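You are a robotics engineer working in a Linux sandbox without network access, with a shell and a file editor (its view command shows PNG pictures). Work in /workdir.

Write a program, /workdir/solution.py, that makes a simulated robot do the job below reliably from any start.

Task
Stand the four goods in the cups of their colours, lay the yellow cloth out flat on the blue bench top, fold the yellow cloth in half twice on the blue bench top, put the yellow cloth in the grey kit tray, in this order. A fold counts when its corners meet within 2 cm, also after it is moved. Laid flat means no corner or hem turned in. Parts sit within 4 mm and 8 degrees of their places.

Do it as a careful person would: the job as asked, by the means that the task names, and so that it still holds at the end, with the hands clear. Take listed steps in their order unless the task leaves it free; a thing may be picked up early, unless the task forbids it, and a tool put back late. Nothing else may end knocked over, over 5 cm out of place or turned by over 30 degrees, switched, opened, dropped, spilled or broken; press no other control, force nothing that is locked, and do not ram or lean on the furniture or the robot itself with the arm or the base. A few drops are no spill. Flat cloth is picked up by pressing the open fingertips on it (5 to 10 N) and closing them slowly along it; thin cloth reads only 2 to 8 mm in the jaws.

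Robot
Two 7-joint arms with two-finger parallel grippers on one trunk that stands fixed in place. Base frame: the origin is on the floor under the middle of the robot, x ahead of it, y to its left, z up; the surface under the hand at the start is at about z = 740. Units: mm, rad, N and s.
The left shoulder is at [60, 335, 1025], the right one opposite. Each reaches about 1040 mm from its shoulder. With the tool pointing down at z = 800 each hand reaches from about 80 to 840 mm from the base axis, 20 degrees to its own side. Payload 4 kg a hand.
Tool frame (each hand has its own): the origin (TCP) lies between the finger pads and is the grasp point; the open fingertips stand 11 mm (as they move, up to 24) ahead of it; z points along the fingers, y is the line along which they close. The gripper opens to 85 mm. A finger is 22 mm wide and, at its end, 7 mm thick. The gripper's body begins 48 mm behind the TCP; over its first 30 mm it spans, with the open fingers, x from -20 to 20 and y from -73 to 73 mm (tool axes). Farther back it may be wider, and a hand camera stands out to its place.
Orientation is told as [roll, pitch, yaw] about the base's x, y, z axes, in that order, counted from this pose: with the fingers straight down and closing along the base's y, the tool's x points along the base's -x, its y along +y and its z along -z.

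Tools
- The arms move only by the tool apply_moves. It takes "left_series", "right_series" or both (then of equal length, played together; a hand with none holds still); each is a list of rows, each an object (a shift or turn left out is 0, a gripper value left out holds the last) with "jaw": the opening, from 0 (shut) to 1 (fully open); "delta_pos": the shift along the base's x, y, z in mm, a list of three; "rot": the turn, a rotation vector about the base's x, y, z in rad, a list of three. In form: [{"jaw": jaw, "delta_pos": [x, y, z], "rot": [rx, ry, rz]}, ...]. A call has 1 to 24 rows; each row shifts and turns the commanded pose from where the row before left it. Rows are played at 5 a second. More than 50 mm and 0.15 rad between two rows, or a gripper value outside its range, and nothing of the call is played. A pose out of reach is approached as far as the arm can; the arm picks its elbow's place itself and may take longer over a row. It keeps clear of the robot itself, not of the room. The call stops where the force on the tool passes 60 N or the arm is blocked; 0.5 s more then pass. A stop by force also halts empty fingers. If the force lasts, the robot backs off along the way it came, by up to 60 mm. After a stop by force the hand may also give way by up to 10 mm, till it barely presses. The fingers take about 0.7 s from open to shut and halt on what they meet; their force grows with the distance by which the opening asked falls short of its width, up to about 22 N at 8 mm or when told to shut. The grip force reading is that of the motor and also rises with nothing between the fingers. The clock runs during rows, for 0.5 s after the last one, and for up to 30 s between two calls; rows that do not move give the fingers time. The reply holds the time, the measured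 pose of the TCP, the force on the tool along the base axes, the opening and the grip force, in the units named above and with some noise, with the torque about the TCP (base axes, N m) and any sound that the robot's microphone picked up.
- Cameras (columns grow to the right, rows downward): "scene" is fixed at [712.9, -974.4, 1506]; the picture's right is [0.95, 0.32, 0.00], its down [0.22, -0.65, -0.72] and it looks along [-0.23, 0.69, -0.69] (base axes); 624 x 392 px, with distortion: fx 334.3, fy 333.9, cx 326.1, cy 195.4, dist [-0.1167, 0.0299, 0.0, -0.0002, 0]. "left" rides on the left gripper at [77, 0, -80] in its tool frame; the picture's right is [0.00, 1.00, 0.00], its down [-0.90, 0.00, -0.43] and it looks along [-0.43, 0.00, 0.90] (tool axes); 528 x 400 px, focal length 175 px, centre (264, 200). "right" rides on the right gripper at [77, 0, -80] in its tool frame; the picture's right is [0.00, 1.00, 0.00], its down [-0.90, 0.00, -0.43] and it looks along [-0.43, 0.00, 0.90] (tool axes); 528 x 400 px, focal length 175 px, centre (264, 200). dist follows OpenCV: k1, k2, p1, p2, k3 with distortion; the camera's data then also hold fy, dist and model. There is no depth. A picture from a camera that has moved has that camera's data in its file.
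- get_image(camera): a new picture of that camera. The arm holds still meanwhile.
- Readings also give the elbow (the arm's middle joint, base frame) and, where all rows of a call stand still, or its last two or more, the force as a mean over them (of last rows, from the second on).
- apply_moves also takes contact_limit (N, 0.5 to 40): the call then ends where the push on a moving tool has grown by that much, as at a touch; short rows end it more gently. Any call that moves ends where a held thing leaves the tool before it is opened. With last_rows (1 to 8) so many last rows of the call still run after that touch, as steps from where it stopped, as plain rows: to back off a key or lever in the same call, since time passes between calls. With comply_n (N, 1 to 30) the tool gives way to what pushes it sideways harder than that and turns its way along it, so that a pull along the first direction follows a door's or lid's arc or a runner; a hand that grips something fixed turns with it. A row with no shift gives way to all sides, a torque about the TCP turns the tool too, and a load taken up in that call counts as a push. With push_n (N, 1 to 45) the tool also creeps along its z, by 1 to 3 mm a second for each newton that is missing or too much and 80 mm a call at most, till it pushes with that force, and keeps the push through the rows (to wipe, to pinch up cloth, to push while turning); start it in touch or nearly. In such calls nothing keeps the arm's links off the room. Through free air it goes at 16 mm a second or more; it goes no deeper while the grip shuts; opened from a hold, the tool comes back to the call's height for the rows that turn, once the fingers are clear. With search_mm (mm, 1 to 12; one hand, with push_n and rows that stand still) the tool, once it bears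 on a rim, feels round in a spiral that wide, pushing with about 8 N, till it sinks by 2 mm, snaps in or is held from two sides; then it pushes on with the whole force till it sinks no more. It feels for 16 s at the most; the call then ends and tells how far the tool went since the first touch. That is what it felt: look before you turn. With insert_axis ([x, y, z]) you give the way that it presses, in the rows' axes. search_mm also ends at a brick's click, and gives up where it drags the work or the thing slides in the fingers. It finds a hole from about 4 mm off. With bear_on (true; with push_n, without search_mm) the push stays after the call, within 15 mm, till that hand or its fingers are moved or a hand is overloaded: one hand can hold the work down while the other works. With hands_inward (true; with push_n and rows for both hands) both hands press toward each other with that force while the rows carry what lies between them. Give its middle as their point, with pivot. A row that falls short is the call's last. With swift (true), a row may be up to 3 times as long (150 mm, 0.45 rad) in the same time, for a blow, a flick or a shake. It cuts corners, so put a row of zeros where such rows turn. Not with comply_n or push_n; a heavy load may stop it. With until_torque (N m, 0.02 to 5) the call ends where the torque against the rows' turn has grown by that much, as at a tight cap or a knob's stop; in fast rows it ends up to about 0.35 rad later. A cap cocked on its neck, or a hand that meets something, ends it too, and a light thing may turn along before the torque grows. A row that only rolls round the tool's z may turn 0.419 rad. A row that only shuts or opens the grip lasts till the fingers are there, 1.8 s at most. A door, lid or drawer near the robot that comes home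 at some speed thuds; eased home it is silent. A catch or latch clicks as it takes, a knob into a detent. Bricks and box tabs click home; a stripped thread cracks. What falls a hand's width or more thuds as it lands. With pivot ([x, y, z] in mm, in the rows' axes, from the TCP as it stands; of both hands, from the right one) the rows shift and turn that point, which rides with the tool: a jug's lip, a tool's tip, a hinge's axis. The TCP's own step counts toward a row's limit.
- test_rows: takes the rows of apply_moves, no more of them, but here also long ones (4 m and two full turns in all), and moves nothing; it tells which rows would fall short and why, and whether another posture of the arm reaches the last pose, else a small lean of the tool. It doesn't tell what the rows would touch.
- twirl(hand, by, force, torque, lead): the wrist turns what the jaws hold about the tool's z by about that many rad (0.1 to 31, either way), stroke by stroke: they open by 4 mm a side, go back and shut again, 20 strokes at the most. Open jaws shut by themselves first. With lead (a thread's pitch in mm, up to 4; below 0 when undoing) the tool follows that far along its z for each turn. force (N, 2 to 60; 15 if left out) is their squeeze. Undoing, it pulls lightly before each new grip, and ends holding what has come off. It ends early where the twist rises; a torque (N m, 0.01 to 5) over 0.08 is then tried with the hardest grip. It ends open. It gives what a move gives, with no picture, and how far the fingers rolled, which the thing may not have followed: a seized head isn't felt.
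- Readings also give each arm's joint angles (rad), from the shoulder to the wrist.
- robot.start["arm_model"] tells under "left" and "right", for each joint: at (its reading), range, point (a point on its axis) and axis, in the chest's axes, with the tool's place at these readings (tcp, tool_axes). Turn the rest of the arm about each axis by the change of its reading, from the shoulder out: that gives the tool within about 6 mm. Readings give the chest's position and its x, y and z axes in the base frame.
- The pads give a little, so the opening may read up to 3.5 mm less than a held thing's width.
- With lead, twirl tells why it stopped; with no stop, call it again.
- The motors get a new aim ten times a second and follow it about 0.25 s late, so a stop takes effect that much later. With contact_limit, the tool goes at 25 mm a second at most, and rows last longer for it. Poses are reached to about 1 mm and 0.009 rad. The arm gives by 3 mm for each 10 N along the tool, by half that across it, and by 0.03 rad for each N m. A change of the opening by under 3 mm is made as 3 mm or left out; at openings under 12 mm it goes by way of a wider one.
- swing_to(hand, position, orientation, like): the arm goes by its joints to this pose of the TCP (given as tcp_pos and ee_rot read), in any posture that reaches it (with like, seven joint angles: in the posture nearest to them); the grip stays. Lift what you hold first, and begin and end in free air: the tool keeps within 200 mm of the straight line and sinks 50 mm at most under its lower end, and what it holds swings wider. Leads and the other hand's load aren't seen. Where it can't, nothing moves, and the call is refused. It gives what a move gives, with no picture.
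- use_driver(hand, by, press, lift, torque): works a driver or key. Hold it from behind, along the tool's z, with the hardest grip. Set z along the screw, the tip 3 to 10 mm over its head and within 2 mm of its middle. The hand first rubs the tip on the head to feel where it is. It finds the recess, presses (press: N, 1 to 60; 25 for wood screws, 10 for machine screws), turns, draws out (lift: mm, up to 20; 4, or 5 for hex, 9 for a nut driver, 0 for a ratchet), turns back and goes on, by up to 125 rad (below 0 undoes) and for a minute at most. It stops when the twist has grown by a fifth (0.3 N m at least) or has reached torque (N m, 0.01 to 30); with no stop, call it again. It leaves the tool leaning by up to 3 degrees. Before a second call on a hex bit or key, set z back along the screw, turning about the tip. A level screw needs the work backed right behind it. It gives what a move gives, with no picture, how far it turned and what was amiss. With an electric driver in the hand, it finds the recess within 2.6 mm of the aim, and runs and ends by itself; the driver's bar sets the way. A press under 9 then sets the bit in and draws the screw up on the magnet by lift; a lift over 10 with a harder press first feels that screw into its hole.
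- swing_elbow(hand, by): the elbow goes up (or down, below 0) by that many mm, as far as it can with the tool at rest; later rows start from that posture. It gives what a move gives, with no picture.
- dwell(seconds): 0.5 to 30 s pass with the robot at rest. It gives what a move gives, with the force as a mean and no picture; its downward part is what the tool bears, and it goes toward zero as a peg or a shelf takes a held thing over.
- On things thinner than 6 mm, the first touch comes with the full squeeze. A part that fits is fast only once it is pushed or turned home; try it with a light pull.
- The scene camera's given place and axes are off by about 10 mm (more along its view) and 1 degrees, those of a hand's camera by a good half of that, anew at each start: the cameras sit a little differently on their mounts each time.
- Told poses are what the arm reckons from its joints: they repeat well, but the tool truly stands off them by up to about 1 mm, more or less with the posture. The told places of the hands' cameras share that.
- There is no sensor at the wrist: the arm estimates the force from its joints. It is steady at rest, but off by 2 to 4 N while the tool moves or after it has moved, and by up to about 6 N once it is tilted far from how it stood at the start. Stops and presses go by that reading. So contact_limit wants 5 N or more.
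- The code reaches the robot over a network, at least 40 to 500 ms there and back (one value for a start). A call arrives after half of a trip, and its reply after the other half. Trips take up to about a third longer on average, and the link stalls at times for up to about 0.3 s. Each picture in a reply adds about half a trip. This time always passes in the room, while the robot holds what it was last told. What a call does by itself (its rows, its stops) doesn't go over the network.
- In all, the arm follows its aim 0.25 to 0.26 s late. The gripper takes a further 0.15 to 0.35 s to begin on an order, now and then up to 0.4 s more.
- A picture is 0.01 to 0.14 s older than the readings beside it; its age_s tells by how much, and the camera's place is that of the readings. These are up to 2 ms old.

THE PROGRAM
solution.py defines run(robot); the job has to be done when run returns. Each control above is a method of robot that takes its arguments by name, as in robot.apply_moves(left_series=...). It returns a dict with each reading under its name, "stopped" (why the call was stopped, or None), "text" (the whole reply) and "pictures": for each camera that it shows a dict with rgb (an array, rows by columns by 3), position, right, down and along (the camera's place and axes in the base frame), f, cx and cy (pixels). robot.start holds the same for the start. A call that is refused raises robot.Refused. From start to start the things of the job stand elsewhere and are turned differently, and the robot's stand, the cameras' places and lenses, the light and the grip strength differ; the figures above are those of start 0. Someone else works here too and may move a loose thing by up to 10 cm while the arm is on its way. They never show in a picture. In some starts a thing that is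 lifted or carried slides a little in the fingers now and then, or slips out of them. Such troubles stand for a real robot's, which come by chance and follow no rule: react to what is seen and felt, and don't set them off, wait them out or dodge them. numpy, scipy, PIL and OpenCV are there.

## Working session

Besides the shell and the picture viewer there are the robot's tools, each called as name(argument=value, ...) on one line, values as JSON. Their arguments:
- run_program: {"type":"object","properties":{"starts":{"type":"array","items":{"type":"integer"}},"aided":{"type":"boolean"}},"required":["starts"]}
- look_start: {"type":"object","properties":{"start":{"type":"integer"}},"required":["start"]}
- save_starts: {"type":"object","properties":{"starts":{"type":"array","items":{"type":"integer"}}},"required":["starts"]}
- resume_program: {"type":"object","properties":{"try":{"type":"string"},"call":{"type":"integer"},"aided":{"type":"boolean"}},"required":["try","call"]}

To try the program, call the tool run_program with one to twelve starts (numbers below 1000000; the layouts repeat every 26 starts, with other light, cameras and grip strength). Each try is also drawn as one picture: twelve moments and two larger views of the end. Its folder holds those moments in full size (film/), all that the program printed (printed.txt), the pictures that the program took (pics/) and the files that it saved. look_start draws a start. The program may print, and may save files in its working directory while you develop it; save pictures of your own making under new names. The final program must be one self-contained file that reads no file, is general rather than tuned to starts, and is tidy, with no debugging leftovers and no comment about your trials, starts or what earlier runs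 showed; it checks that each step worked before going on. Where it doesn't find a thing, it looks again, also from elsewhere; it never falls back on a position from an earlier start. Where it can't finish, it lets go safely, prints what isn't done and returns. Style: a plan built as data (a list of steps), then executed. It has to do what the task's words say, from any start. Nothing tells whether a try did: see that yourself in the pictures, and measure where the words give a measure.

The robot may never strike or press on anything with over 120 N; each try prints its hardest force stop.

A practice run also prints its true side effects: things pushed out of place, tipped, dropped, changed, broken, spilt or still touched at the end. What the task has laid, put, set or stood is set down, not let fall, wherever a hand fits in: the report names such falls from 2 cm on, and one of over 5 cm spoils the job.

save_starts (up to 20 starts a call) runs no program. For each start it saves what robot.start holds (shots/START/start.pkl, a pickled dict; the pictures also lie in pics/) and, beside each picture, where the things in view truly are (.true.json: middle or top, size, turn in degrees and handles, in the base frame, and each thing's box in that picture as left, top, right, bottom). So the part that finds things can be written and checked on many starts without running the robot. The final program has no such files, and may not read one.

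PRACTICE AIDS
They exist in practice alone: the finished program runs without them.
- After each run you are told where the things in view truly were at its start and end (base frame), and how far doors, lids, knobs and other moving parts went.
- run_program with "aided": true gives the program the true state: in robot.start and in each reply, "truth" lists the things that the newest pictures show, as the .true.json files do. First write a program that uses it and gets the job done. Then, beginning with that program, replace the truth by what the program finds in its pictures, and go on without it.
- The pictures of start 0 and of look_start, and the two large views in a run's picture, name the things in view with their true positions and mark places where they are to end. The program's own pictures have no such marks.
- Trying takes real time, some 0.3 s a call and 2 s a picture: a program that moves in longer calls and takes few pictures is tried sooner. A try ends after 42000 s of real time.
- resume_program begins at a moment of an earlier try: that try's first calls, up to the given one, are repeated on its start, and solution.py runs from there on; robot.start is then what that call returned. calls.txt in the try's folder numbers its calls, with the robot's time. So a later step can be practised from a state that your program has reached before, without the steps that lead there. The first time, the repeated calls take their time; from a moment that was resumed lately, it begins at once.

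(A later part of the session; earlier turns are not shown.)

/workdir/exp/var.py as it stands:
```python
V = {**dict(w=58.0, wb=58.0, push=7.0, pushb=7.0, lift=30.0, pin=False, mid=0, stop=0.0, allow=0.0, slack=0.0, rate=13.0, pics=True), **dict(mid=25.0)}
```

```bash
cd /workdir; cat src/70_cloth_seen.py src/72_cloth_hands.py
```

```text
# ---------------------------------------------------------------- the cloth's outline

CLOTH = 315.0    # side of the square cloth
SPACING = 2.0    # between the points of an outline


def cross(a, b):
    return a[..., 0] * b[..., 1] - a[..., 1] * b[..., 0]


class Outline:
    """The cloth's silhouette on a level surface, as evenly spaced points that run anticlockwise."""

    def __init__(self, points):
        points = gaussian_filter1d(points, 0.8, axis=0, mode="wrap")
        area = cross(points, np.roll(points, -1, 0)).sum() / 2
        loop = np.r_[points, points[:1]][::int(np.sign(area))]
        run = np.r_[0, np.cumsum(np.linalg.norm(np.diff(loop, axis=0), axis=1))]
        self.points = np.stack([np.interp(np.arange(0, run[-1], SPACING), run, loop[:, k]) for k in (0, 1)], 1)
        self.area = abs(float(area))
        moments = cv2.moments(self.points.astype(np.float32))
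        self.middle = np.array([moments["m10"], moments["m01"]]) / moments["m00"]

    @property
    def spread(self):
        """The share of the cloth's full area that it covers."""
        return self.area / CLOTH ** 2

    def angles(self, arm):
        """The inner angle at every point, between the points that far before and after it."""
        steps = int(arm / SPACING)
        before, after = (np.roll(self.points, shift, 0) - self.points for shift in (steps, -steps))
        return np.arctan2(cross(after, before), (after * before).sum(1)) % (2 * np.pi)

    @cached_property
    def corners(self):
        """Indices of the points where the outline bends sharply outward."""
        angles = (self.angles(10.0) + self.angles(24.0) + self.angles(44.0)) / 3
        return np.flatnonzero((angles == minimum_filter1d(angles, 17, mode="wrap")) & (angles < 2.5))

    def between(self, first, last):
        """The points from one index on to another."""
        return self.points[(first + np.arange((last - first) % len(self.points) + 1)) % len(self.points)]

    def depth(self, xy):
        """How far a point lies inside the outline."""
        return cv2.pointPolygonTest(self.points.astype(np.float32), tuple(map(float, xy)), True)

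    @cached_property
    def frame(self):
        """The four corners, anticlockwise, of the quadrilateral whose sides fit the outline best."""
        corners = cv2.boxPoints(cv2.minAreaRect(self.points.astype(np.float32))).astype(float)
        corners = corners[::int(np.sign(cross(corners[1] - corners[0], corners[2] - corners[1])))]
        for _ in range(3):
            sides = np.roll(corners, -1, 0) - corners
            offsets = self.points[:, None] - corners
            nearest = np.abs(cross(sides, offsets) / np.linalg.norm(sides, axis=1)).argmin(1)
            shares = (offsets * sides).sum(2) / (sides ** 2).sum(1)
            lines = []
            for k in range(4):
                points = self.points[(nearest == k) & (np.abs(shares[:, k] - 0.5) < 0.42)]
                points = points if len(points) > 5 else corners[[k, (k + 1) % 4]]
                lines.append(cv2.fitLine(points.astype(np.float32), cv2.DIST_L1, 0, 0.01, 0.01).reshape(2, 2))
            if any(abs(cross(lines[k - 1][0], lines[k][0])) < 0.5 for k in range(4)):
                break
            corners = np.array([p + u * cross(q - p, v) / cross(u, v)
                                for (u, p), (v, q) in zip(lines[-1:] + lines, lines)], float)
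        return corners

    @property
    def sides(self):
        return np.linalg.norm(np.roll(self.frame, -1, 0) - self.frame, axis=1)

    @property
    def corner_gaps(self):
        """How far the outline stays from each corner of its frame."""
        return np.linalg.norm(self.points[:, None] - self.frame, axis=2).min(0)

    def corner_toward(self, way):
        """The index of the frame's corner that lies farthest in a direction."""
        return int(np.argmax(self.frame @ way))

    def side_toward(self, way):
        """The index of the frame's side, and of its first corner, that faces a direction."""
        return int(np.argmax(cross(way, np.roll(self.frame, -1, 0) - self.frame)))

    def side_point(self, k, share=0.5):
        """The place on the outline at a share of the way along the frame's side k, and the inward direction there."""
        a, b, c, d = np.roll(self.frame, -k, 0)
        point = a + share * (b - a)
        inward = unit(d + share * (c - d) - point)
        offsets = self.points - point
        close = (np.abs(cross(offsets, inward)) < 30) & (offsets @ inward < 60)
        return point + inward * (np.median(offsets[close] @ inward) if close.any() else 0.0), inward

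    @property
    def raggedness(self):
        """The greatest distance from the outline to its frame."""
        frame = self.frame.astype(np.float32)
        return max(abs(cv2.pointPolygonTest(frame, tuple(point), True)) for point in self.points)


def trace_cloth(view, level=BENCH_Z + 2):
    """The outline of the largest yellow patch in a picture (or None), and whether all of it shows."""
    count, labels, stats, _ = cv2.connectedComponentsWithStats(cv2.morphologyEx(view.mask("yellow"), cv2.MORPH_CLOSE, disc(1)))
    if count < 2 or stats[1:, cv2.CC_STAT_AREA].max() < 300:
        return None, False
    patch = (labels == 1 + stats[1:, cv2.CC_STAT_AREA].argmax()).astype(np.uint8)
    pixels, normals = view.outline(patch)
    if len(pixels) < 30:
        return None, False
    beyond = pixels + 4 * normals
    fingers = (sample(view.hsv[..., 1], beyond) < 0.2) & (beyond[:, 1] > 0.55 * view.size[1])
    whole = view.inside(cv2.findNonZero(patch)[:, 0], 5).all() and fingers.sum() < 4
    return Outline(view.on_level(pixels, level)), bool(whole)


def bluntness(view, outline, k):
    """How far the cloth's border in a close picture stays from where the edges at the outline's corner k would meet."""
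    corner = outline.frame[k]
    points = view.on_level(view.outline(view.mask("yellow"))[0], BENCH_Z + 2)
    points = points[np.linalg.norm(points - corner, axis=1) < 90]
    lines = []
    for j in (1, -1):
        edge = unit(outline.frame[(k + j) % 4] - corner)
        near = points[(np.abs((points - corner) @ edge - 36) < 20) & (np.abs(cross(edge, points - corner)) < 14)]
        if len(near) < 10:
            return max(outline.corner_gaps[k], 12.0)
        lines.append((np.median(cross(edge, near - corner)), edge))
    offsets, edges = zip(*lines)
    meeting = corner + np.linalg.solve([across(edge) for edge in edges], offsets)
    outward = -unit(edges[0] + edges[1])
    return float(((meeting - points) @ outward).min())
# ---------------------------------------------------------------- handling the cloth

# The fingers close across the yaw, from the opening, while the hand shifts by the level vector draw.
# The hand leans away from the other one by the splay, and begins to close after so many rows of delay.
Grip = namedtuple("Grip", "xy yaw opening draw splay delay", defaults=(np.zeros(2), 0.0, 0))
# A place on the hands' way: the middle between them, their height, the heading from the right hand to the left one,
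# and how many mm a row they go there.
Stop = namedtuple("Stop", "middle height heading step", defaults=(25,))


class Lay(namedtuple("Lay", "stops direction over_edge")):
    """The way on which hanging cloth is laid down, the direction in which it is pulled at the end,
    and whether it is drawn over the bench's edge."""

    @property
    def end(self):
        return self.stops[-1].middle

    @property
    def heading(self):
        return self.stops[-1].heading


STAND_FRONT = 160.0                  # the robot's own stand reaches this far ahead
LIGHT_PUSH, FIRM_PUSH = 7.0, 20.0    # newtons: the first takes the top layer alone, the second those below it too

PARKED = {"left": Pose(np.array([470.0, 360.0, 950.0]), tool(np.pi), JAW_MAX),
          "right": Pose(np.array([460.0, -450.0, 950.0]), tool(-2.6), JAW_MAX)}
RETREAT = {"left": np.array([-170.0, 10.0, 50.0]), "right": np.array([-100.0, -260.0, 30.0])}


def reaching(hand, tip, yaw, jaw=0.0, splay=np.zeros(2), level=False):
    """The pose with the fingertips at tip, leant from or toward the shoulder as far as the arm requires;
    if level, only in the way that keeps both fingertips at one height."""
    outward = unit((tip - SHOULDER[hand])[:2]) if posture(hand, tip, FINGERS_DOWN).span > 450 else along(np.pi)
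    if level:
        outward = along(yaw) * np.copysign(1.0, along(yaw) @ outward)
    poses = []
    for lean in np.arange(0.0, 0.6 if level else 1.2, 0.04):
        rot = tool(yaw, 0.0, splay + lean * outward)
        pose = Pose(tip - rot[:, 2] * fingertip(jaw), rot, jaw)
        arm = posture(hand, pose.pos, rot)
        slack = min(714 - arm.span, arm.span - 290, 200 * (1.88 - arm.bend), 200 * (arm.bend - 0.33))
        if slack > 0:
            return pose
        poses.append((slack - 20 * lean, pose))
    return max(poses, key=lambda option: option[0])[1]


def slant(pose):
    return float(np.arccos(np.clip(-pose.rot[2, 2], -1, 1)))


def overhead(xy, distance):
    """A pose from which the left hand's camera sees what lies round xy, clear of its own fingers."""
    outward = xy - SHOULDER["left"][:2]
    xy = xy + max(380 - norm(outward), 0) * unit(outward)
    for lean in np.arange(0.0, 0.7, 0.05):
        rot = tool(np.pi, 0.0, lean * unit(outward))
        pose = Pose(at(xy, BENCH_Z) - rot @ np.array([77 - 0.1 * distance, 0, distance - 80]), rot, JAW_MAX)
        if ease("left", pose.pos, rot) > 0:
            break
    return pose


def look_at_cloth(job, label="seen"):
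    """Find the whole outline of the cloth, first where it is expected and then along the bench."""
    job.unwind()
    bench, xy, outline = job.bench, job.cloth_place, None
    places = [np.array([(bench.near + bench.far) / 2 - 60, bench.left - y]) for y in (300, 550, 750)]
    for distance in (420, 460, 500, 500, 500, 500):
        xy = np.clip(xy, [300, -200], [720, bench.left - 200])
        job.shift(with_parked({"left": overhead(xy, distance)}))
        outline, whole = trace_cloth(job.look("left"))
        if whole or not outline and not places:
            break
        xy = outline.middle if outline else places.pop(0)
    if not outline:
        raise Trouble("the cloth was not found")
    job.cloth, job.cloth_place = outline, outline.middle
    debug_tell(job, label, job.cloth)


def cloth_room(job, points):
    """How far points lie inside the part of the bench where the hands can work on the cloth."""
    cups = np.array([job.tray.cup(colour) for colour in CUPS])
    to_cups = np.linalg.norm(points[..., None, :] - cups, axis=-1).min(-1)
    return np.min([(job.bench.margins(points) - [20, 60, 12, 130]).min(-1), job.tray.distance(points) - 40, to_cups - 95], 0)


def clearance(job, poses):
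    """How far the hands in these poses stay from the tray, the goods and the walls, less a margin."""
    points = job.obstacles()
    return min(min(hand_gap(pose, points[np.linalg.norm(points - pose.pos, axis=1) < 220]), job.wall_gap(pose) - 10) - 8
               for pose in poses)


def plan_landings(job, angles, span, width, length, travels, signs=(1, -1), wish=None):
    """Lays with these headings that have room on the bench, those that are easiest to reach first. They pull the
    cloth along while lowering it, at first so gently that the bench draws its lower edge back. The function wish
    adds costs for the places where they might end."""
    bench = job.bench
    ends = np.stack(np.meshgrid(np.arange(max(bench.near, 255), bench.far, 10.0), np.arange(-200, 420, 10.0)), -1).reshape(-1, 2)
    border = np.array([(a, b) for a in np.linspace(0, 1, 6) for b in np.linspace(-0.5, 0.5, 5) if a in (0, 1) or abs(b) == 0.5])
    options = []
    for angle, sign, travel in itertools.product(angles, signs, travels):
        line, direction = along(angle), sign * across(along(angle))
        # The cloth's lower edge first touches the bench some way after the start.
        swept = ends[:, None] + (15 - border[:, :1] * (0.9 * travel + 15)) * direction + border[:, 1:] * width * line
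        cost = 4 * np.maximum(-cloth_room(job, swept).min(1), 0) + 0.6 * (max(travels) - travel) + 100 * abs(angle - angles[0])
        for hand, (back, most) in itertools.product(HANDS, ((0, 690), (0.8 * travel, 760), (travel, 820))):
            tips = ends - back * direction + SIDE[hand] * span / 2 * line
            distance = np.linalg.norm(tips - SHOULDER[hand][:2], axis=1)
            cost += (0.5 * np.maximum(distance - most, 0) + 0.03 * distance) * (1 if span else 0.3)
            cost += 0.5 * np.maximum(400 - distance, 0) + 2 * np.maximum(260 - tips[:, 0], 0)
            cost += 4 * np.maximum(138 - bench.margins(tips)[:, 1], 0)
        if wish:
            cost += wish(ends, direction)
        knee = 0.7 * length
        bend = min(1.15 * knee, 0.62 * travel)
        way = [(travel, length + 15, 40), (bend, knee, 25), ((bend + 25) / 2, knee / 2 + 14, 25), (25, 25, 25), (0, 11, 15)]
        stops = [Stop(ends[cost.argmin()] - back * direction, height, angle, step) for back, height, step in way]
        options.append((cost.min(), Lay(stops, direction, False)))
    return [lay for _, lay in sorted(options, key=lambda option: option[0])]


def plan_drags(job, span, width, length, margins, swings=(0.0,)):
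    """Lays that lower the cloth in front of the bench and draw it up over the edge, which keeps it taut all the way,
    until it lies a margin inside. Then the left hand swings on round the right one."""
    near, lays = job.bench.near, []
    drop = near - min(50.0, (near - STAND_FRONT) / 2)
    swept = np.array([(x, y) for x in np.linspace(near + 20, near + length + 30, 10) for y in (-width / 2, width / 2)])
    lanes = [y for y in np.arange(0.0, 400, 10) if cloth_room(job, swept + [0, y]).min() > -10]
    for y, margin, swing in itertools.product(lanes[:7:6], margins, swings):
        way = [(drop, length + 15, 40), (drop, length - 50, 25), (near - 5, 30, 30), (near + length + margin - 15, 16, 20)]
        stops = [Stop(np.array([x, y]), height, np.pi / 2, step) for x, height, step in way]
        pivot = stops[-1].middle + [15, -span / 2]
        stops += [Stop(pivot + span / 2 * along(angle), 11, angle, 20) for angle in np.pi / 2 - np.arange(0, swing + 0.01, 0.2)]
        lays.append(Lay(stops, -across(along(stops[-1].heading)), True))
    return lays


class Hold:
    """Grips for one hand or both, and the poses in which the hands carry the cloth by them."""

    def __init__(self, grips):
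        self.grips, self.slack = grips, 0.0
        tips = {hand: grip.xy + grip.draw for hand, grip in grips.items()}
        line = tips["left"] - tips["right"] if len(grips) == 2 else np.zeros(2)
        self.middle, self.span = np.mean(list(tips.values()), 0), norm(line)
        self.heading = np.pi / 2 + wrap(heading(line) - np.pi / 2)

    def poses(self, stop, wider=0.0):
        reach = (self.span + self.slack + wider) / 2 * along(stop.heading)
        return {hand: reaching(hand, at(stop.middle + SIDE[hand] * reach, BENCH_Z + stop.height),
                               grip.yaw + stop.heading - self.heading, 0.0,
                               -SIDE[hand] * grip.splay * along(stop.heading), level=stop.height < 28)
                for hand, grip in self.grips.items()}

    def leg(self, stop, wider=0.0):
        return {**self.poses(stop, wider), "step": stop.step}

    def open_poses(self, height):
        return {hand: reaching(hand, at(grip.xy, BENCH_Z + height), grip.yaw, grip.opening,
                               -SIDE[hand] * grip.splay * along(self.heading), level=True)
                for hand, grip in self.grips.items()}

    def comfort(self, job, lay):
        """How well the arms can take these grips and make the lay with them; below 0 they cannot."""
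        first, taken = lay.stops[0], self.open_poses(5)
        aloft = [self.poses(Stop((self.middle + first.middle) / 2, 150, (self.heading + first.heading) / 2)),
                 self.poses(first._replace(height=200))]
        low = [self.poses(stop) for stop in lay.stops if stop.height <= 30]
        comforts = [ease(hand, pose.pos, pose.rot) for poses in [taken] + low for hand, pose in poses.items()]
        comforts += [3 * clearance(job, poses.values()) for poses in (taken, aloft[1], low[0], low[-1])]
        comforts += [roll_room(hand, [poses[hand] for poses in [taken] + aloft + low]) for hand in self.grips]
        if len(self.grips) == 2:
            others = [hovering(taken), self.poses(Stop(self.middle, 60, self.heading))]
            comforts += [2 * arm_gap(poses) for poses in [taken, low[0], low[-1]] + aloft + others]
        return min(comforts) + 0.02 * np.minimum(comforts, 150).mean()


def best_hold(job, grips, lays_for):
    """Share two grips out to the hands, or give one to the left, and turn each hand the way that suits it best.
    Returns the hold, the first of its lays that the arms can make, and their comfort."""
    options = []
    for order in itertools.permutations(grips):
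        hold = Hold(dict(zip(HANDS, order)))
        if abs(hold.heading - np.pi / 2) > 1.9:
            continue
        turned = [Hold({hand: grip._replace(yaw=grip.yaw + flip) for hand, grip, flip in zip(HANDS, order, flips)})
                  for flips in itertools.product((0, np.pi), repeat=len(grips))]
        for lay in lays_for(hold)[:8]:
            options.append(max(((each, lay, each.comfort(job, lay)) for each in turned), key=lambda option: option[2]))
            if options[-1][2] > 0:
                break
    return max(options, key=lambda option: (option[2] > 0 and option[1].over_edge, option[2]))


def holding(job):
    return [hand for hand in HANDS if 0.7 < job.arms.opening(hand) < 18]


def hovering(poses):
    """The poses raised over the goods, with the hands a little farther apart."""
    return {hand: pose._replace(pos=pose.pos + [0, 30 * SIDE[hand] * (len(poses) - 1), 145]) for hand, pose in poses.items()}


def with_parked(poses):
    """These poses, and for a hand that has none a place out of the other's way."""
    if arm_gap({**PARKED, **poses}) > 70:
        return {**PARKED, **poses}
    return {**{hand: pose._replace(pos=pose.pos + RETREAT[hand]) for hand, pose in PARKED.items()}, **poses}


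def approach(job, poses):
    """Bring the hands from above to just over these poses, and park a hand that has none."""
    job.shift({**with_parked(poses), **hovering(poses)})
    job.go({hand: pose._replace(pos=pose.pos + 40 * UP) for hand, pose in poses.items()},
           {**{hand: pose._replace(pos=pose.pos + 11 * np.sin(slant(pose)) * UP) for hand, pose in poses.items()}, "step": 15})


def pinch(job, hold, push=LIGHT_PUSH):
    """Press the open fingertips on the cloth and close them along it. Returns whether all grips took;
    if not, the hands let go."""
    arms, grips = job.arms, hold.grips
    approach(job, hold.open_poses(5 + (TRAY_FLOOR_Z - BENCH_Z) * (job.tray.distance(hold.middle) < 0)))
    rows = int(np.ceil(max(grip.opening for grip in grips.values()) / 13))
    shares = [{hand: np.clip((row - grip.delay) / rows, 0, 1) for hand, grip in grips.items()}
              for row in range(rows + 3 + max(grip.delay for grip in grips.values()))]
    if push > LIGHT_PUSH:
        job.go({**{hand: Pose() for hand in grips}, "rows": 2}, push_n=push)
    if arms.move(*({hand: Pose(arms.pos(hand) + share[hand] * at(grip.draw, 0.0), None, (1 - share[hand]) * grip.opening)
                    for hand, grip in grips.items()} for share in shares), push_n=push):
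        arms.move({**{hand: Pose(jaw=0.0) for hand in grips}, "rows": 4}, push_n=push)
    debug("pinched", [arms.opening(hand) for hand in grips], [round(arms.tip(hand)[2]) for hand in grips])
    if set(holding(job)) == set(grips):
        return True
    open_hands(job, {hand: -at(grip.draw, 0.0)[:2] for hand, grip in grips.items()}, 50.0)
    return False


def hang_and_lay(job, hold, lay):
    """Lift the cloth until it hangs free, and lay it down."""
    first = lay.stops[0]
    legs = [hold.leg(Stop(hold.middle, 27, hold.heading), -hold.slack)]
    for share in np.linspace(0, 1, 5)[1:]:
        stop = Stop(hold.middle + share ** 2 * (first.middle - hold.middle), 50 + (first.height - 50) * min(1.5 * share, 1),
                    hold.heading + share * (first.heading - hold.heading), first.step)
        legs.append(hold.leg(stop, (share - 1) * hold.slack))
    job.overhang = lay.over_edge
    for part in (legs + [{"rows": 4}], map(hold.leg, lay.stops[1:])):
        job.go(*part)
        debug_look(job, hold, "hanging")
        if set(holding(job)) != set(hold.grips):
            raise Trouble("the cloth slipped out of the fingers")
    job.overhang = False


def open_hands(job, shifts, opening):
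    """Open the fingers while the hands shift by their level vectors, and lift them off."""
    here = {hand: job.arms.pos(hand) for hand in shifts}
    legs = [{hand: Pose(here[hand] + share * at(shift, 0.0), None, share * opening) for hand, shift in shifts.items()}
            for share in (1 / 3, 2 / 3, 1, 1)]
    job.go(*legs, {**{hand: Pose(here[hand] + at(1.3 * shift, 70.0)) for hand, shift in shifts.items()}, "step": 24})


def free_hands(job):
    """Set down whatever cloth the hands still hold, where the bench is clear, and open them."""
    hands = holding(job)
    empty = [hand for hand in HANDS if hand not in hands]
    if empty:
        job.arms.move({hand: Pose(jaw=45.0) for hand in empty}, {}, {hand: job.rise(hand)[hand] for hand in empty})
    if hands:
        job.arms.move({"left": Pose(), **{hand: PARKED[hand] for hand in empty}})
        hold = Hold({hand: Grip(job.arms.tip(hand)[:2], yaw_of(job.arms.rot(hand)), 0.0, splay=0.15) for hand in hands})
        height = max(job.arms.tip(hands[0])[2] - BENCH_Z, 250.0 * job.overhang)
        if height > 70:
            lay = plan_landings(job, [np.pi / 2], 200, 300, height, [300], [1])[0]
            job.arms.move(*(hold.leg(stop._replace(heading=hold.heading)) for stop in [Stop(hold.middle, height, 0.0)] + lay.stops))
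        open_hands(job, {hand: np.zeros(2) for hand in hands}, 45.0)
    job.overhang = False
    job.unwind()
```

```bash
cd /workdir; cat src/73_smooth.py src/74_spread.py src/90_plan.py; cat exp/dbg.py exp/v7.py
```

```text
# ---------------------------------------------------------------- smoothing the cloth with the fingertips

BLUNT = 5.0    # a corner that ends this far short of a right angle's tip is turned in or pleated


def stroke_poses(hand, way, yaw):
    """Poses of one orientation with the shut fingertips just above the places along a way."""
    rot = max((reaching(hand, at(xy, BENCH_Z), yaw) for xy in way), key=slant).rot
    return [Pose(at(xy, BENCH_Z + 5) - rot[:, 2] * fingertip(0.0), rot, 0.0) for xy in way]


def stroke_options(job, hand, way):
    """The hand's poses along a way at its three best yaws, as (comfort, poses)."""
    options = []
    for twist in np.arange(8) * np.pi / 4:
        poses = stroke_poses(hand, way, heading(way[-1] - way[0]) + twist)
        comfort = min(30.0, 3 * clearance(job, poses), *(ease(hand, pose.pos, pose.rot) for pose in poses))
        options.append((comfort - 6 * abs(np.cos(twist)) - 25 * slant(poses[0]) - 100 * (comfort < 0), poses))
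    return sorted(options, key=lambda option: -option[0])[:3]


def plan_strokes(job, ways):
    """Share two ways out to the hands and turn each hand as suits it best. Returns the comfort and the poses."""
    options = []
    for order in itertools.permutations(ways):
        choices = [stroke_options(job, hand, way) for hand, way in zip(HANDS, order)]
        for (first, left), (second, right) in itertools.product(*choices):
            pairs = [dict(zip(HANDS, poses)) for poses in zip(left, right)]
            gap = min(map(arm_gap, pairs + [hovering(pairs[0]), hovering(pairs[-1])]))
            options.append((first + second + min(gap, 20) - 100 * (gap < 0), {"left": left, "right": right}))
    return max(options, key=lambda option: option[0])


def start_stroke(job, way, push):
    """Touch the cloth at the start of a way with the shut fingertips of the hand that suits it best. Returns that hand
    and its poses along the way at the height of the touch."""
    comfort, hand, poses = max(((comfort - 20 * arm_cost, hand, poses) for arm_cost, hand in enumerate(HANDS)
                                for comfort, poses in stroke_options(job, hand, way)), key=lambda option: option[0])
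    if comfort < -50:
        return None, []
    debug_stroke({hand: poses}, push)
    approach(job, {hand: poses[0]})
    job.go({hand: Pose(), "rows": 3}, push_n=push)
    return hand, [pose._replace(pos=pose.pos + job.arms.pos(hand) - poses[0].pos) for pose in poses]


def end_stroke(job, poses):
    job.go({**{hand: Pose(job.arms.pos(hand) + 40 * UP) for hand in poses}, "step": 20}, hovering(poses))
    look_at_cloth(job)


def tug(job, k):
    """Press a fingertip on the very tip of the cloth's corner k and draw it outward, which opens a pleat behind it."""
    outline = job.cloth
    outward = unit(outline.frame[k] - outline.middle)
    tip = outline.points[np.argmax(outline.points @ outward)]
    hand, poses = start_stroke(job, [tip - 2 * outward, outline.frame[k] + 14 * outward], 4.0)
    if hand:
        job.go({hand: poses[1], "step": 8}, push_n=4.0)
        end_stroke(job, {hand: poses[1]})


def brush(job, k):
    """Sweep a fingertip outward just above the cloth's corner k, which turns a flap on top of it out,
    and press that flat."""
    corner, gap = job.cloth.frame[k], job.cloth.corner_gaps[k]
    hand, poses = start_stroke(job, [corner + depth * unit(job.cloth.middle - corner) for depth in (2 * gap + 28, 12, 2)], 3.0)
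    if hand:
        start, end, tip = (Pose(pose.pos + 3 * UP) for pose in poses)
        job.go({hand: start}, {hand: end, "step": 8})
        job.go({hand: tip, "rows": 4}, push_n=5.0)
        end_stroke(job, {hand: poses[2]})


def corner_spot(outline, k, depth):
    """The place nearest to the frame's corner k that lies this deep inside the outline."""
    corner = outline.frame[k % 4]
    grid = corner + np.stack(np.meshgrid(*[np.arange(-120.0, 121, 3)] * 2), -1).reshape(-1, 2)
    for xy in grid[np.argsort(np.linalg.norm(grid - corner, axis=1))]:
        if outline.depth(xy) >= depth:
            return xy
    return outline.middle


def plan_tow(job, outline, k):
    """Poses for both hands that draw the cloth away by the corners of side k, or None if there is no room for it."""
    first, second = (corner_spot(outline, k + j, 15.0) for j in (0, 1))
    edge = unit(second - first)
    outward = -across(edge)
    wider = np.clip((CLOTH - 35 - norm(second - first)) / 2, 0, 10) * edge
    for distance in (90.0, 65.0, 40.0):
        if cloth_room(job, outline.frame[[k, (k + 1) % 4]] + distance * outward).min() > -12:
            comfort, poses = plan_strokes(job, [[xy, xy + distance / 2 * outward + side * wider, xy + distance * outward + side * wider]
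                                               for xy, side in ((first, -1), (second, 1))])
            if comfort > -50:
                return poses
    return None


def tow(job, k):
    """Press the shut fingertips on the corners of side k and draw the cloth along, which straightens all that trails."""
    arms, poses = job.arms, plan_tow(job, job.cloth, k)
    if not poses:
        return
    debug_stroke(poses)
    approach(job, {hand: path[0] for hand, path in poses.items()})
    job.go({**{hand: Pose() for hand in HANDS}, "rows": 3}, push_n=4.5)
    shifts = {hand: arms.pos(hand) - path[0].pos for hand, path in poses.items()}
    job.go(*({**{hand: Pose(path[k].pos + shifts[hand]) for hand, path in poses.items()}, "step": 12} for k in (1, 2)), push_n=4.5)
    job.cloth_place = job.cloth.middle + (poses["left"][-1].pos - poses["left"][0].pos)[:2]
    end_stroke(job, {hand: path[-1] for hand, path in poses.items()})


def is_square(outline):
    """Whether the outline is the cloth's whole square, with no hem turned in."""
    debug("square?", outline.spread, outline.sides, outline.corner_gaps, outline.raggedness)
    return outline.spread > 0.97 and outline.sides.min() > CLOTH - 11 and outline.raggedness < 5 + 0.7 * outline.corner_gaps.max()


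def is_sharp(job, k):
    """Whether the cloth's corner k lies out to its tip; unless it plainly does not, look at it closely."""
    if job.cloth.corner_gaps[k] > 14:
        return False
    xy = np.minimum(job.cloth.frame[k], [job.bench.far - 100, job.bench.left - 170])
    job.shift(with_parked({"left": overhead(xy, 240)}))
    gap = bluntness(job.look("left"), job.cloth, k)
    debug_corner(job, k, gap)
    return gap < BLUNT


def open_corner(job, way):
    """Work on the corner that lies in a direction until it is sharp. Returns whether it is."""
    for remedy in (tug, brush, tug, None):
        k = job.cloth.corner_toward(way)
        if is_sharp(job, k):
            return True
        if not remedy or job.cloth.corner_gaps[k] > 36:
            return False
        remedy(job, k)


def smooth_cloth(job, direction):
    """Tow the cloth against the direction of its lay, to the sides and forward while that may help, and open its
    corners. Returns the directions of the corners that stay turned in, or None if it needs another lay anyway."""
    for _ in range(2):
        for way, least in zip((-direction, across(direction), -across(direction), direction), (0.72, 0.85, 0.88, 0.9)):
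            if is_square(job.cloth) or job.cloth.spread < least:
                break
            k = job.cloth.side_toward(way)
            if job.cloth.corner_gaps[[k, (k + 1) % 4]].max() < 26:
                tow(job, k)
        if job.cloth.spread < 0.91 or job.cloth.corner_gaps.max() > 36:
            return None
        blunt = [way for way in job.cloth.frame - job.cloth.middle if not open_corner(job, way)]
        if blunt or is_square(job.cloth):
            return blunt
    return None
# ---------------------------------------------------------------- spreading the cloth

# One lift and lay: by a "tip" alone, by the two ends of the "length", or by the corners of an "edge";
# a "turn" is a lift by two opposite sides after which the cloth is laid the other side up.
Lift = namedtuple("Lift", "kind hold lay")


def tip_grip(outline, index, opening=48.0):
    """A grip that closes across a tip of the outline."""
    tip = outline.points[index]
    flanks = outline.points[(index + np.r_[-22:-8, 9:23]) % len(outline.points)]
    inward = unit(flanks.mean(0) - tip)
    return Grip(tip + 26 * inward, heading(inward), opening)


def flank_grip(outline, index, partner, opening):
    """A grip on the edge beside a tip, on the side that lies farther from the line to the partner tip."""
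    points = outline.points
    flanks = [points[(index + way * np.array([26, 36, 46])) % len(points)][::way] for way in (1, -1)]
    axis = unit(points[partner] - points[index])
    before, place, after = max(flanks, key=lambda flank: abs(cross(axis, flank[1] - points[index])))
    inward = across(unit(after - before))
    return Grip(place + 12 * inward, heading(inward), opening)


def corner_grip(outline, index, partner, opening):
    """A grip at a corner that closes along the edge toward the partner corner, with the inner finger at rest."""
    if outline.angles(50.0)[index] < 1.2:
        return tip_grip(outline, index)
    corner = outline.points[index]
    edge = unit(outline.points[partner] - corner)
    inward = across(edge) * np.sign(cross(edge, outline.middle - corner))
    xy = corner + edge * (opening / 2 + 5) + 11 * inward
    for _ in range(20):
        inner, outer = (outline.depth(xy + side * opening / 2 * edge) for side in (1, -1))
        if inner < 8:
            xy = xy + 1.5 * inward
        elif outer < 4:
            xy = xy + 1.5 * edge
    return Grip(xy, heading(inward), opening, opening / 2 * edge)


def edge_pairs(outline, last):
    """Pairs of corners, as (cost, first, second), ordered by how much they look like the ends of one of the
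    cloth's own edges. What trailed in the last lay hung lowest, so it is a true corner."""
    points, angles = outline.points, outline.angles(30.0)
    ahead = points @ last.lay.direction if last else np.zeros(len(points))
    ahead = (ahead - ahead.min()) / (200 if outline.spread > 0.92 else 15)
    pairs = []
    for first, second in itertools.permutations(outline.corners, 2):
        chord = points[second] - points[first]
        offsets = cross(outline.between(first, second) - points[first], unit(chord))
        if 210 < norm(chord) < 345 and offsets.max() < 70:
            cost = max(CLOTH - 5 - norm(chord), 3 * (norm(chord) - CLOTH - 8), 0) / 25
            cost += offsets.max() / 12 - offsets.min() / 25 + ahead[[first, second]].min()
            bluntness = np.maximum(np.abs(angles[[first, second]] - np.pi / 2) - 0.2, 0).sum()
            pairs.append((cost + bluntness * (2 if outline.spread > 0.6 else 1), first, second))
    return sorted(pairs)


def lift_by_two(job, kind, grips):
    """The lift by two grips, laid sideways on, or None if the arms cannot make it."""
    def lays_for(hold):
        body = cross(along(hold.heading), job.cloth.middle - hold.middle)
        signs = [np.sign(body) * (1 if kind == "turn" else -1)] if abs(body) > 40 else [1, -1]
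        length = 230.0 if kind == "turn" else 295 * min(1.0, 295 / hold.span)
        width, angles = max(hold.span, CLOTH), np.pi / 2 + np.array([0, 0.3, -0.3])
        may_drag = kind == "edge" and job.cloth.spread > 0.8 and -1 in signs
        drags = plan_drags(job, hold.span, width, 305.0, (60, 35)) if may_drag else []
        return drags + plan_landings(job, angles, hold.span, width, length, [460, 400, 340], signs)

    hold, lay, comfort = best_hold(job, grips, lays_for)
    debug("comfort", comfort)
    return Lift(kind, hold, lay) if comfort > 0 and hold.span > 165 else None


def side_grips(outline, k, share, inset, opening):
    """Grips that close along side k, at a share of its length, and along the opposite side, straight across."""
    return [Grip(point + inset * inward, heading(inward), opening)
            for point, inward in (outline.side_point(k, share), outline.side_point((k + 2) % 4, 1 - share))]


def lift_to_turn(job, way, opening):
    """The lift that turns the cloth over. It leaves a wide flap with the corner that lies in this direction on top."""
    k = job.cloth.corner_toward(way)
    options = sorted([(k, 0.22), ((k - 1) % 4, 0.78)], key=lambda side: abs(job.cloth.side_point(*side)[1][0]))
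    return next(filter(None, (lift_by_two(job, "turn", side_grips(job.cloth, *side, 12.0, opening)) for side in options)), None)


def lift_by_edge(job, last, limit, opening):
    outline = job.cloth
    for cost, first, second in edge_pairs(outline, last)[:4]:
        debug("pair", cost, outline.points[first].round(), outline.points[second].round())
        grips = [corner_grip(outline, first, second, opening), corner_grip(outline, second, first, opening)]
        lift = cost < limit and lift_by_two(job, "edge", grips)
        if lift:
            lift.hold.slack = np.clip(CLOTH - 8 - norm(outline.points[first] - outline.points[second]), 0, 14)
            return lift
    return None


def lift_by_length(job, last, opening):
    """One grip is taken beside the blunter end, so that the two free corners do not come to lie on each other."""
    outline, points = job.cloth, job.cloth.points
    distances = np.linalg.norm(points[:, None] - points, axis=2)
    ends = np.unravel_index(distances.argmax(), distances.shape)
    if distances.max() < 290:
        return None
    if last.kind == "tip":
        sharp, blunt = sorted(ends, key=lambda end: -points[end] @ last.lay.direction)
    else:
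        sharp, blunt = sorted(ends, key=lambda end: outline.angles(60.0)[end])
    second = flank_grip(outline, blunt, sharp, opening) if distances.max() > 350 else tip_grip(outline, blunt)
    return lift_by_two(job, "length", [tip_grip(outline, sharp), second])


def lift_by_tip(job, last, opening, skip):
    """The lift by the tip that trailed last, else by another one, else by a place within the outline,
    leaving out so many that have failed."""
    outline = job.cloth
    merits = np.linalg.norm(outline.points - outline.middle, axis=1) - 12 * outline.angles(24.0)
    if last:
        merits -= outline.points @ last.lay.direction
    tips = sorted({*outline.corners, merits.argmax()}, key=lambda index: -merits[index])
    grips = [tip_grip(outline, index, opening) for index in tips[:4]]
    grips += [Grip((point + outline.middle) / 2, yaw, opening)
              for point in [outline.middle, *outline.points[tips[:4]]] for yaw in job.tray.yaw + np.array([0, np.pi / 2])]
    lays = plan_landings(job, [0.0, -0.5], 0.0, 220, 410.0, [490, 450, 410], [1])
    holds = (best_hold(job, [grip], lambda _: lays) for grip in grips if outline.depth(grip.xy) > 0)
    lifts = list(itertools.islice((Lift("tip", hold, lay) for hold, lay, comfort in holds if comfort > -5), skip + 1))
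    if not lifts:
        raise Trouble("the cloth lies out of reach")
    return lifts[skip % len(lifts)]


def next_lift(job, history, misses, blunt):
    """Choose how to lift the cloth next. Hung from one tip, it shows a true corner; hung by its length, a second
    one next to it; hung by these two, it opens. A narrow grip takes the top layer alone but may miss."""
    spread, last, kinds = job.cloth.spread, (history or [None])[-1], [lift.kind for lift in history]
    opening = (44.0 if spread > 0.85 else 40.0 if spread > 0.56 else 36.0) + 5 * min(misses, 4)
    lift = blunt and lift_to_turn(job, blunt[0], opening)
    if spread > 0.8 or spread > 0.56 and kinds[-6:] != ["edge"] * 6 or kinds[-1:] == ["length"]:
        lift = lift or lift_by_edge(job, last, 9.0, opening)
    elif kinds[-1:] != ["edge"]:
        lift = lift_by_edge(job, last, 1.2, opening)
    # Where the first rounds have not opened the cloth, it is hung from two tips in turn.
    second_tip = kinds.count("tip") > 2 and kinds[-1] == "tip" != kinds[-2]
    if not lift and kinds[-1:] != ["length"] and "tip" in kinds[-3:] and not second_tip:
        lift = lift_by_length(job, last, opening)
    return lift or lift_by_tip(job, last, (40.0 if kinds.count("tip") > 1 else 48.0) + 6 * min(misses, 5), misses // 2)


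def spread_cloth(job):
    """Lift and lay the cloth, each time by better corners, and smooth it until it lies flat and ready to fold."""
    history, misses = [], 0
    for _ in range(40):
        try:
            look_at_cloth(job)
            last = history[-1] if history else None
            blunt = None if last and last.kind == "turn" else smooth_cloth(job, last.lay.direction if last else along(0.0))
            if blunt == [] and plan_first_fold(job):
                return
            lift = next_lift(job, history, misses, blunt)
            debug_hold(lift.hold, lift.lay, lift.kind)
            if not pinch(job, lift.hold):
                misses += 1
                continue
            hang_and_lay(job, lift.hold, lift.lay)
            open_hands(job, {hand: SIDE[hand] * norm(grip.draw) * along(lift.lay.heading)
                             for hand, grip in lift.hold.grips.items()}, 56.0)
            history, misses = history + [lift], 0
            job.cloth_place = lift.lay.end - (205 if lift.kind == "tip" else 140) * lift.lay.direction
        except Trouble as trouble:
            note(f"The cloth needs another try: {trouble}.")
            free_hands(job)
            history, misses = [], misses + 1
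            if misses > 7:
                break
    raise Trouble("the cloth does not lie flat")
# ---------------------------------------------------------------- the plan

def stand_clear(job):
    """Check that the goods still stand in their cups, and take the hands away."""
    check_cups(job)
    if len(job.seated) < len(GOODS):
        stand_goods(job)
    job.shift(PARKED)


# After trouble in a step, the hands let go by its release, and the plan goes on so many steps back.
Step = namedtuple("Step", "title action release back tries")

PLAN = [
    Step("find the bench and the tray", get_bearings, Job.unwind, back=0, tries=2),
    Step("stand the four goods in their cups", stand_goods, free_carrier, back=0, tries=3),
    Step("lay the cloth out flat", spread_cloth, free_hands, back=0, tries=2),
    Step("fold the cloth in half", fold_once, free_hands, back=1, tries=5),
    Step("fold the cloth in half again", fold_again, free_hands, back=2, tries=4),
    Step("put the cloth in the tray", stow_cloth, free_hands, back=3, tries=3),
    Step("check the tray and stand clear", stand_clear, free_carrier, back=0, tries=2),
]


def run(robot):
    job, index, failures = Job(robot), 0, [0] * len(PLAN)
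    while index < len(PLAN):
        step = PLAN[index]
        try:
            step.action(job)
            note(f"Done: {step.title}.")
            index += 1
        except Trouble as trouble:
            note(f"Could not {step.title}: {trouble}.")
            with contextlib.suppress(Trouble):
                step.release(job)
            failures[index] += 1
            if failures[index] == step.tries:
                with contextlib.suppress(Trouble):
                    job.shift(PARKED)
                note("Not done: " + "; ".join(step.title for step in PLAN[index:]) + ".")
                return
            index -= step.back
# ======== dev helpers for the cloth stage
import os
_LIMIT = 1800
VAR = dict(w1=38.0, w2=58.0, lead=2, allow1=4.0, allow2=6.0, swing=0.0, slack=-1.0, push2=20.0, stow=7.0, flat=124.0, open=52.0, high=50.0)
def truth(job):
    for e in _LOG[::-1]:
        for t in e[1].get('truth') or []:
            if 'own_corners' in t: return t
def debug_tell(job, label, outline=None):
    t = truth(job)
    if not t: note(label, 'call', len(_LOG) - 1); return
    c = np.array(t['own_corners'])
    d = [norm(c[k] - c[(k + 1) % 4]) for k in range(4)] + [norm(c[0] - c[2]), norm(c[1] - c[3])]
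    note(label, 'call', len(_LOG) - 1, c.astype(int).tolist(), np.round(d).astype(int).tolist(), 'open', t['lies_open'], 'top', t['top_z'])
def debug_look(job, hold, label):
    pass
def debug_corner(job, k, gap):
    note('corner', len(_LOG) - 1, k, gap)
def debug_hold(hold, lay, kind='fold'):
    note('hold', len(_LOG) - 1, {h: [*np.round(g.xy, 1).tolist(), round(float(g.yaw), 2), g.opening] for h, g in hold.grips.items()}, 'span', hold.span, 'lay', lay.end, lay.direction, round(norm(lay.end - lay.stops[0].middle)), kind, 'slack', hold.slack, 'drag' if lay.over_edge else 'land')
def debug_stroke(poses, push=0):
    note('stroke', [[(p.pos + p.rot[:, 2] * fingertip(0.0))[:2].round().astype(int).tolist() for p in path] for path in poses.values()], 'comfort', 0, [round(slant(p[0]), 2) for p in poses.values()])
def soft_goods(job):
    try: stand_goods(job)
    except Trouble as t: note('goods failed', t); free_carrier(job)
PLAN[1] = PLAN[1]._replace(action=soft_goods)
# endless: drags; close pictures for developing the checks
def close_top(job):
    xy = np.array(truth(job)['own_corners'])[:, :2].mean(0)
    job.shift(with_parked({'left': overhead(np.minimum(xy, [job.bench.far - 100, 999]), 200)})); job.look('left'); note('pic top', len(_LOG) - 1)
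_sm = stow_moves
def stow_moves(job, bay, entry):
    close_top(job); _sm(job, bay, entry)
def debug_look(job, hold, label):
    debug_tell(job, label)
_count = [0]
def pick(job):
    n = int(abs(job.robot.start['left_tcp_pos'][0]) * 10) + _count[0]; _count[0] += 1
    VAR.update(push2=[20.0, 14.0][n % 2]); note('var', dict(VAR))
def again(job): raise Trouble('again')
PLAN[2:] = [Step('pick', pick, free_hands, 0, 9)] + [s._replace(tries=20) for s in PLAN[2:6]] + [Step('again', again, lambda job: None, 5, 99)]
_LIMIT = 1400
```

```bash
cd /workdir; cat dev/rs.sh dev/vp1.sh; cat exp/p1.py; ls runs | tail -12; cat dev/t64.py
```

```text
#!/bin/bash
cd /workdir; d=$(ls -d runs/* | tail -1); echo $d; grep -h "## res\|Could not\|Error\|error" $d/dbg.txt | cut -c8-
#!/bin/bash
cd /workdir; echo "V = {**dict(w=58.0, rate=13.0, pics=True, lay=False, stop=0.0), **dict($1)}" > exp/var.py; dev/build.sh exp/dbg.py exp/state.py exp/var.py exp/p1.py
# pinch diagnostics on the once-folded strip
_EXTRA = dict(cloth_place=np.array([450.0, 0.0]), missed_folds=0, crease=np.array([0.15, -0.99]), load=None, upset=set(), overhang=False)
def tc(job): return np.array(truth(job)['own_corners'], float)
def layers(job, hold):
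    c = tc(job); fwd = -across(along(hold.heading)); side = (c[:, :2] - hold.middle) @ fwd
    return sorted(range(4), key=lambda k: (side[k] < 0, c[k, 2] * (1 if side[k] < 0 else -1))), fwd
def I(x): return ' '.join('%3.0f' % v for v in x)
def experiment(job):
    look_at_cloth(job); arms = job.arms
    VAR.update(w2=V['w'], allow2=V.get('allow', 0.0))
    _, hold, lay = plan_second_fold(job)
    order, fwd = layers(job, hold); c0 = tc(job)[order]; oh = min(HANDS, key=lambda h: norm(c0[:, :2].mean(0) - hold.grips[h].xy))
    def tell(label):
        c = tc(job)[order]; s = c[:, :2] @ fwd; s0 = c0[:, :2] @ fwd
        note('res', label, 'jaw', arms.opening(oh), arms.opening(HANDS[oh == 'left']), 'drawn out/in %.0f %.0f' % (s0[0] - s0[3] - s[0] + s[3], s0[1] - s0[2] - s[1] + s[2]), 'top', truth(job)['top_z'], 'call', len(_LOG))
        if V['pics']: job.look(oh)
    note('res pre', I(np.abs((c0[:, :2] - hold.grips[oh].xy) @ fwd)))
    approach(job, hold.open_poses(5))
    for stage in V['stages']:
        if stage[0] == 'up':
            job.go({h: Pose(arms.pos(h) + stage[2] * UP) for h in HANDS}, {}, {**{h: Pose(jaw=stage[1]) for h in HANDS}, 'rows': 3})
        else:
            w, push = stage; w0 = arms.opening(oh); rows = max(int(np.ceil((w0 - w) / V['rate'])), 1)
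            arms.move(*({h: Pose(None, None, max(w0 + (w - w0) * min((k + 1) / rows, 1), V['stop'] * (h == oh))) for h in HANDS} for k in range(rows + 2)), push_n=push)
        tell(stage)
    hold = Hold({hand: grip._replace(xy=job.arms.tip(hand)[:2]) for hand, grip in hold.grips.items()}); hold.slack = -1.0
    def look(job, hold, label):
        c = tc(job)[order]; t = arms.tip(oh); rel = c - t; up = t[2] > 850
        note('res', 'hang' if up else 'laid', I(-rel[:, 2 if up else 0]), 'y', I(rel[:, 1] * SIDE[oh]), 'jaw', arms.opening('left'), arms.opening('right'), 'err %.0f' % max(norm(a - b) for a, b in itertools.combinations(c, 2)), 'call', len(_LOG))
        if V['pics']: job.look(oh)
        if up and not V['lay']: raise SystemExit
    globals()['debug_look'] = look; globals()['holding'] = lambda job: HANDS
    _poses = hold.poses
    hold.poses = lambda *a: {h: p._replace(jaw=None) for h, p in _poses(*a).items()}
    try: hang_and_lay(job, hold, lay)
    except SystemExit: return
PLAN[:] = [Step('exp', experiment, free_hands, 0, 1)]
055_start106
055_start107
055_start108
055_start109
055_start114
055_start116
056_start103
057_start103
058_start103
059_start103
060_start103
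061_start103
# fold 2 by drag: corner positions relative to the open-side hand, hanging and laid
import sys,re; sys.path.insert(0,'/workdir/dev'); from lib import *
def folds2(pat):
  for d in sorted(glob.glob(f'/workdir/runs/{pat}')):
    run=os.path.basename(d); txt=open(d+'/dbg.txt').read().split('\n'); L=None; var={}
    for k,l in enumerate(txt):
        if l.startswith('## var'): var=eval(l[7:],{'np':np})
        m=re.match(r"## hold (\d+) (\{.*?\}) span (\S+) .* fold slack",l)
        if m and float(m[3])<200:
            L=L or pickle.load(open(d+'/log.pkl','rb')); ev={}; H=[]
            for l2 in txt[k+1:k+45]:
                m2=re.match(r'## (hanging|folded) call (\d+) (\[\[.*?\]\])',l2)
                if m2: H.append((int(m2[2]),np.array(eval(m2[3]),float)))
                if l2.startswith('    pinched'): ev['jaws']=l2[12:]
                if m2 and m2[1]=='folded': break
            if len(H)==3: yield run,int(m[1]),eval(m[2],{'np':np}),var,ev,H,L
def tip(r,h):
    R=Rotation.from_euler('xyz',r[h+'_ee_rot']).as_matrix()@FINGERS_DOWN; return np.array(r[h+'_tcp_pos'])+R[:,2]*fingertip(r[h+'_gripper_width'])
def corners(L,i):
    for e in L[i::-1]:
        t=thing(e[1].get('truth'),'cloth','own_corners')
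        if t: return np.array(t['own_corners'])
if __name__=='__main__':
  for run,i,grips,var,ev,H,L in folds2(sys.argv[1]+'_start*'):
    c0=corners(L,i); g={h:np.array(v[:2]) for h,v in grips.items()}; oh=min(HANDS,key=lambda h:norm(c0[:,:2].mean(0)-g[h]))
    hd=heading(g['left']-g['right']); fwd=-across(along(hd)); side=(c0[:,:2]-g[oh])@fwd
    order=sorted(range(4),key=lambda k:(side[k]<0,c0[k,2]*(1 if side[k]<0 else -1)))  # bottom outer, bottom inner, top inner, top outer
    s=f"{run[-3:]} #{i} p{var.get('push2',0):.0f} {oh[0]} {ev['jaws']:24s} pre {np.abs((c0[:,:2]-g[oh])@fwd)[order].round().astype(int)}"
    for n,(j,c) in enumerate(H[:2]):
        t=tip(L[j][1],oh); rel=c[order]-t
        s+=f" | {'hang' if n==0 else 'laid'} {(-rel[:,2 if n==0 else 0]).round().astype(int)} y{(rel[:,1]*SIDE[oh]).round().astype(int)} w{L[j][1]['left_gripper_width']},{L[j][1]['right_gripper_width']}"
    print(s,'%.0f'%max(norm(a-b) for a,b in itertools.combinations(H[2][1],2)))
```

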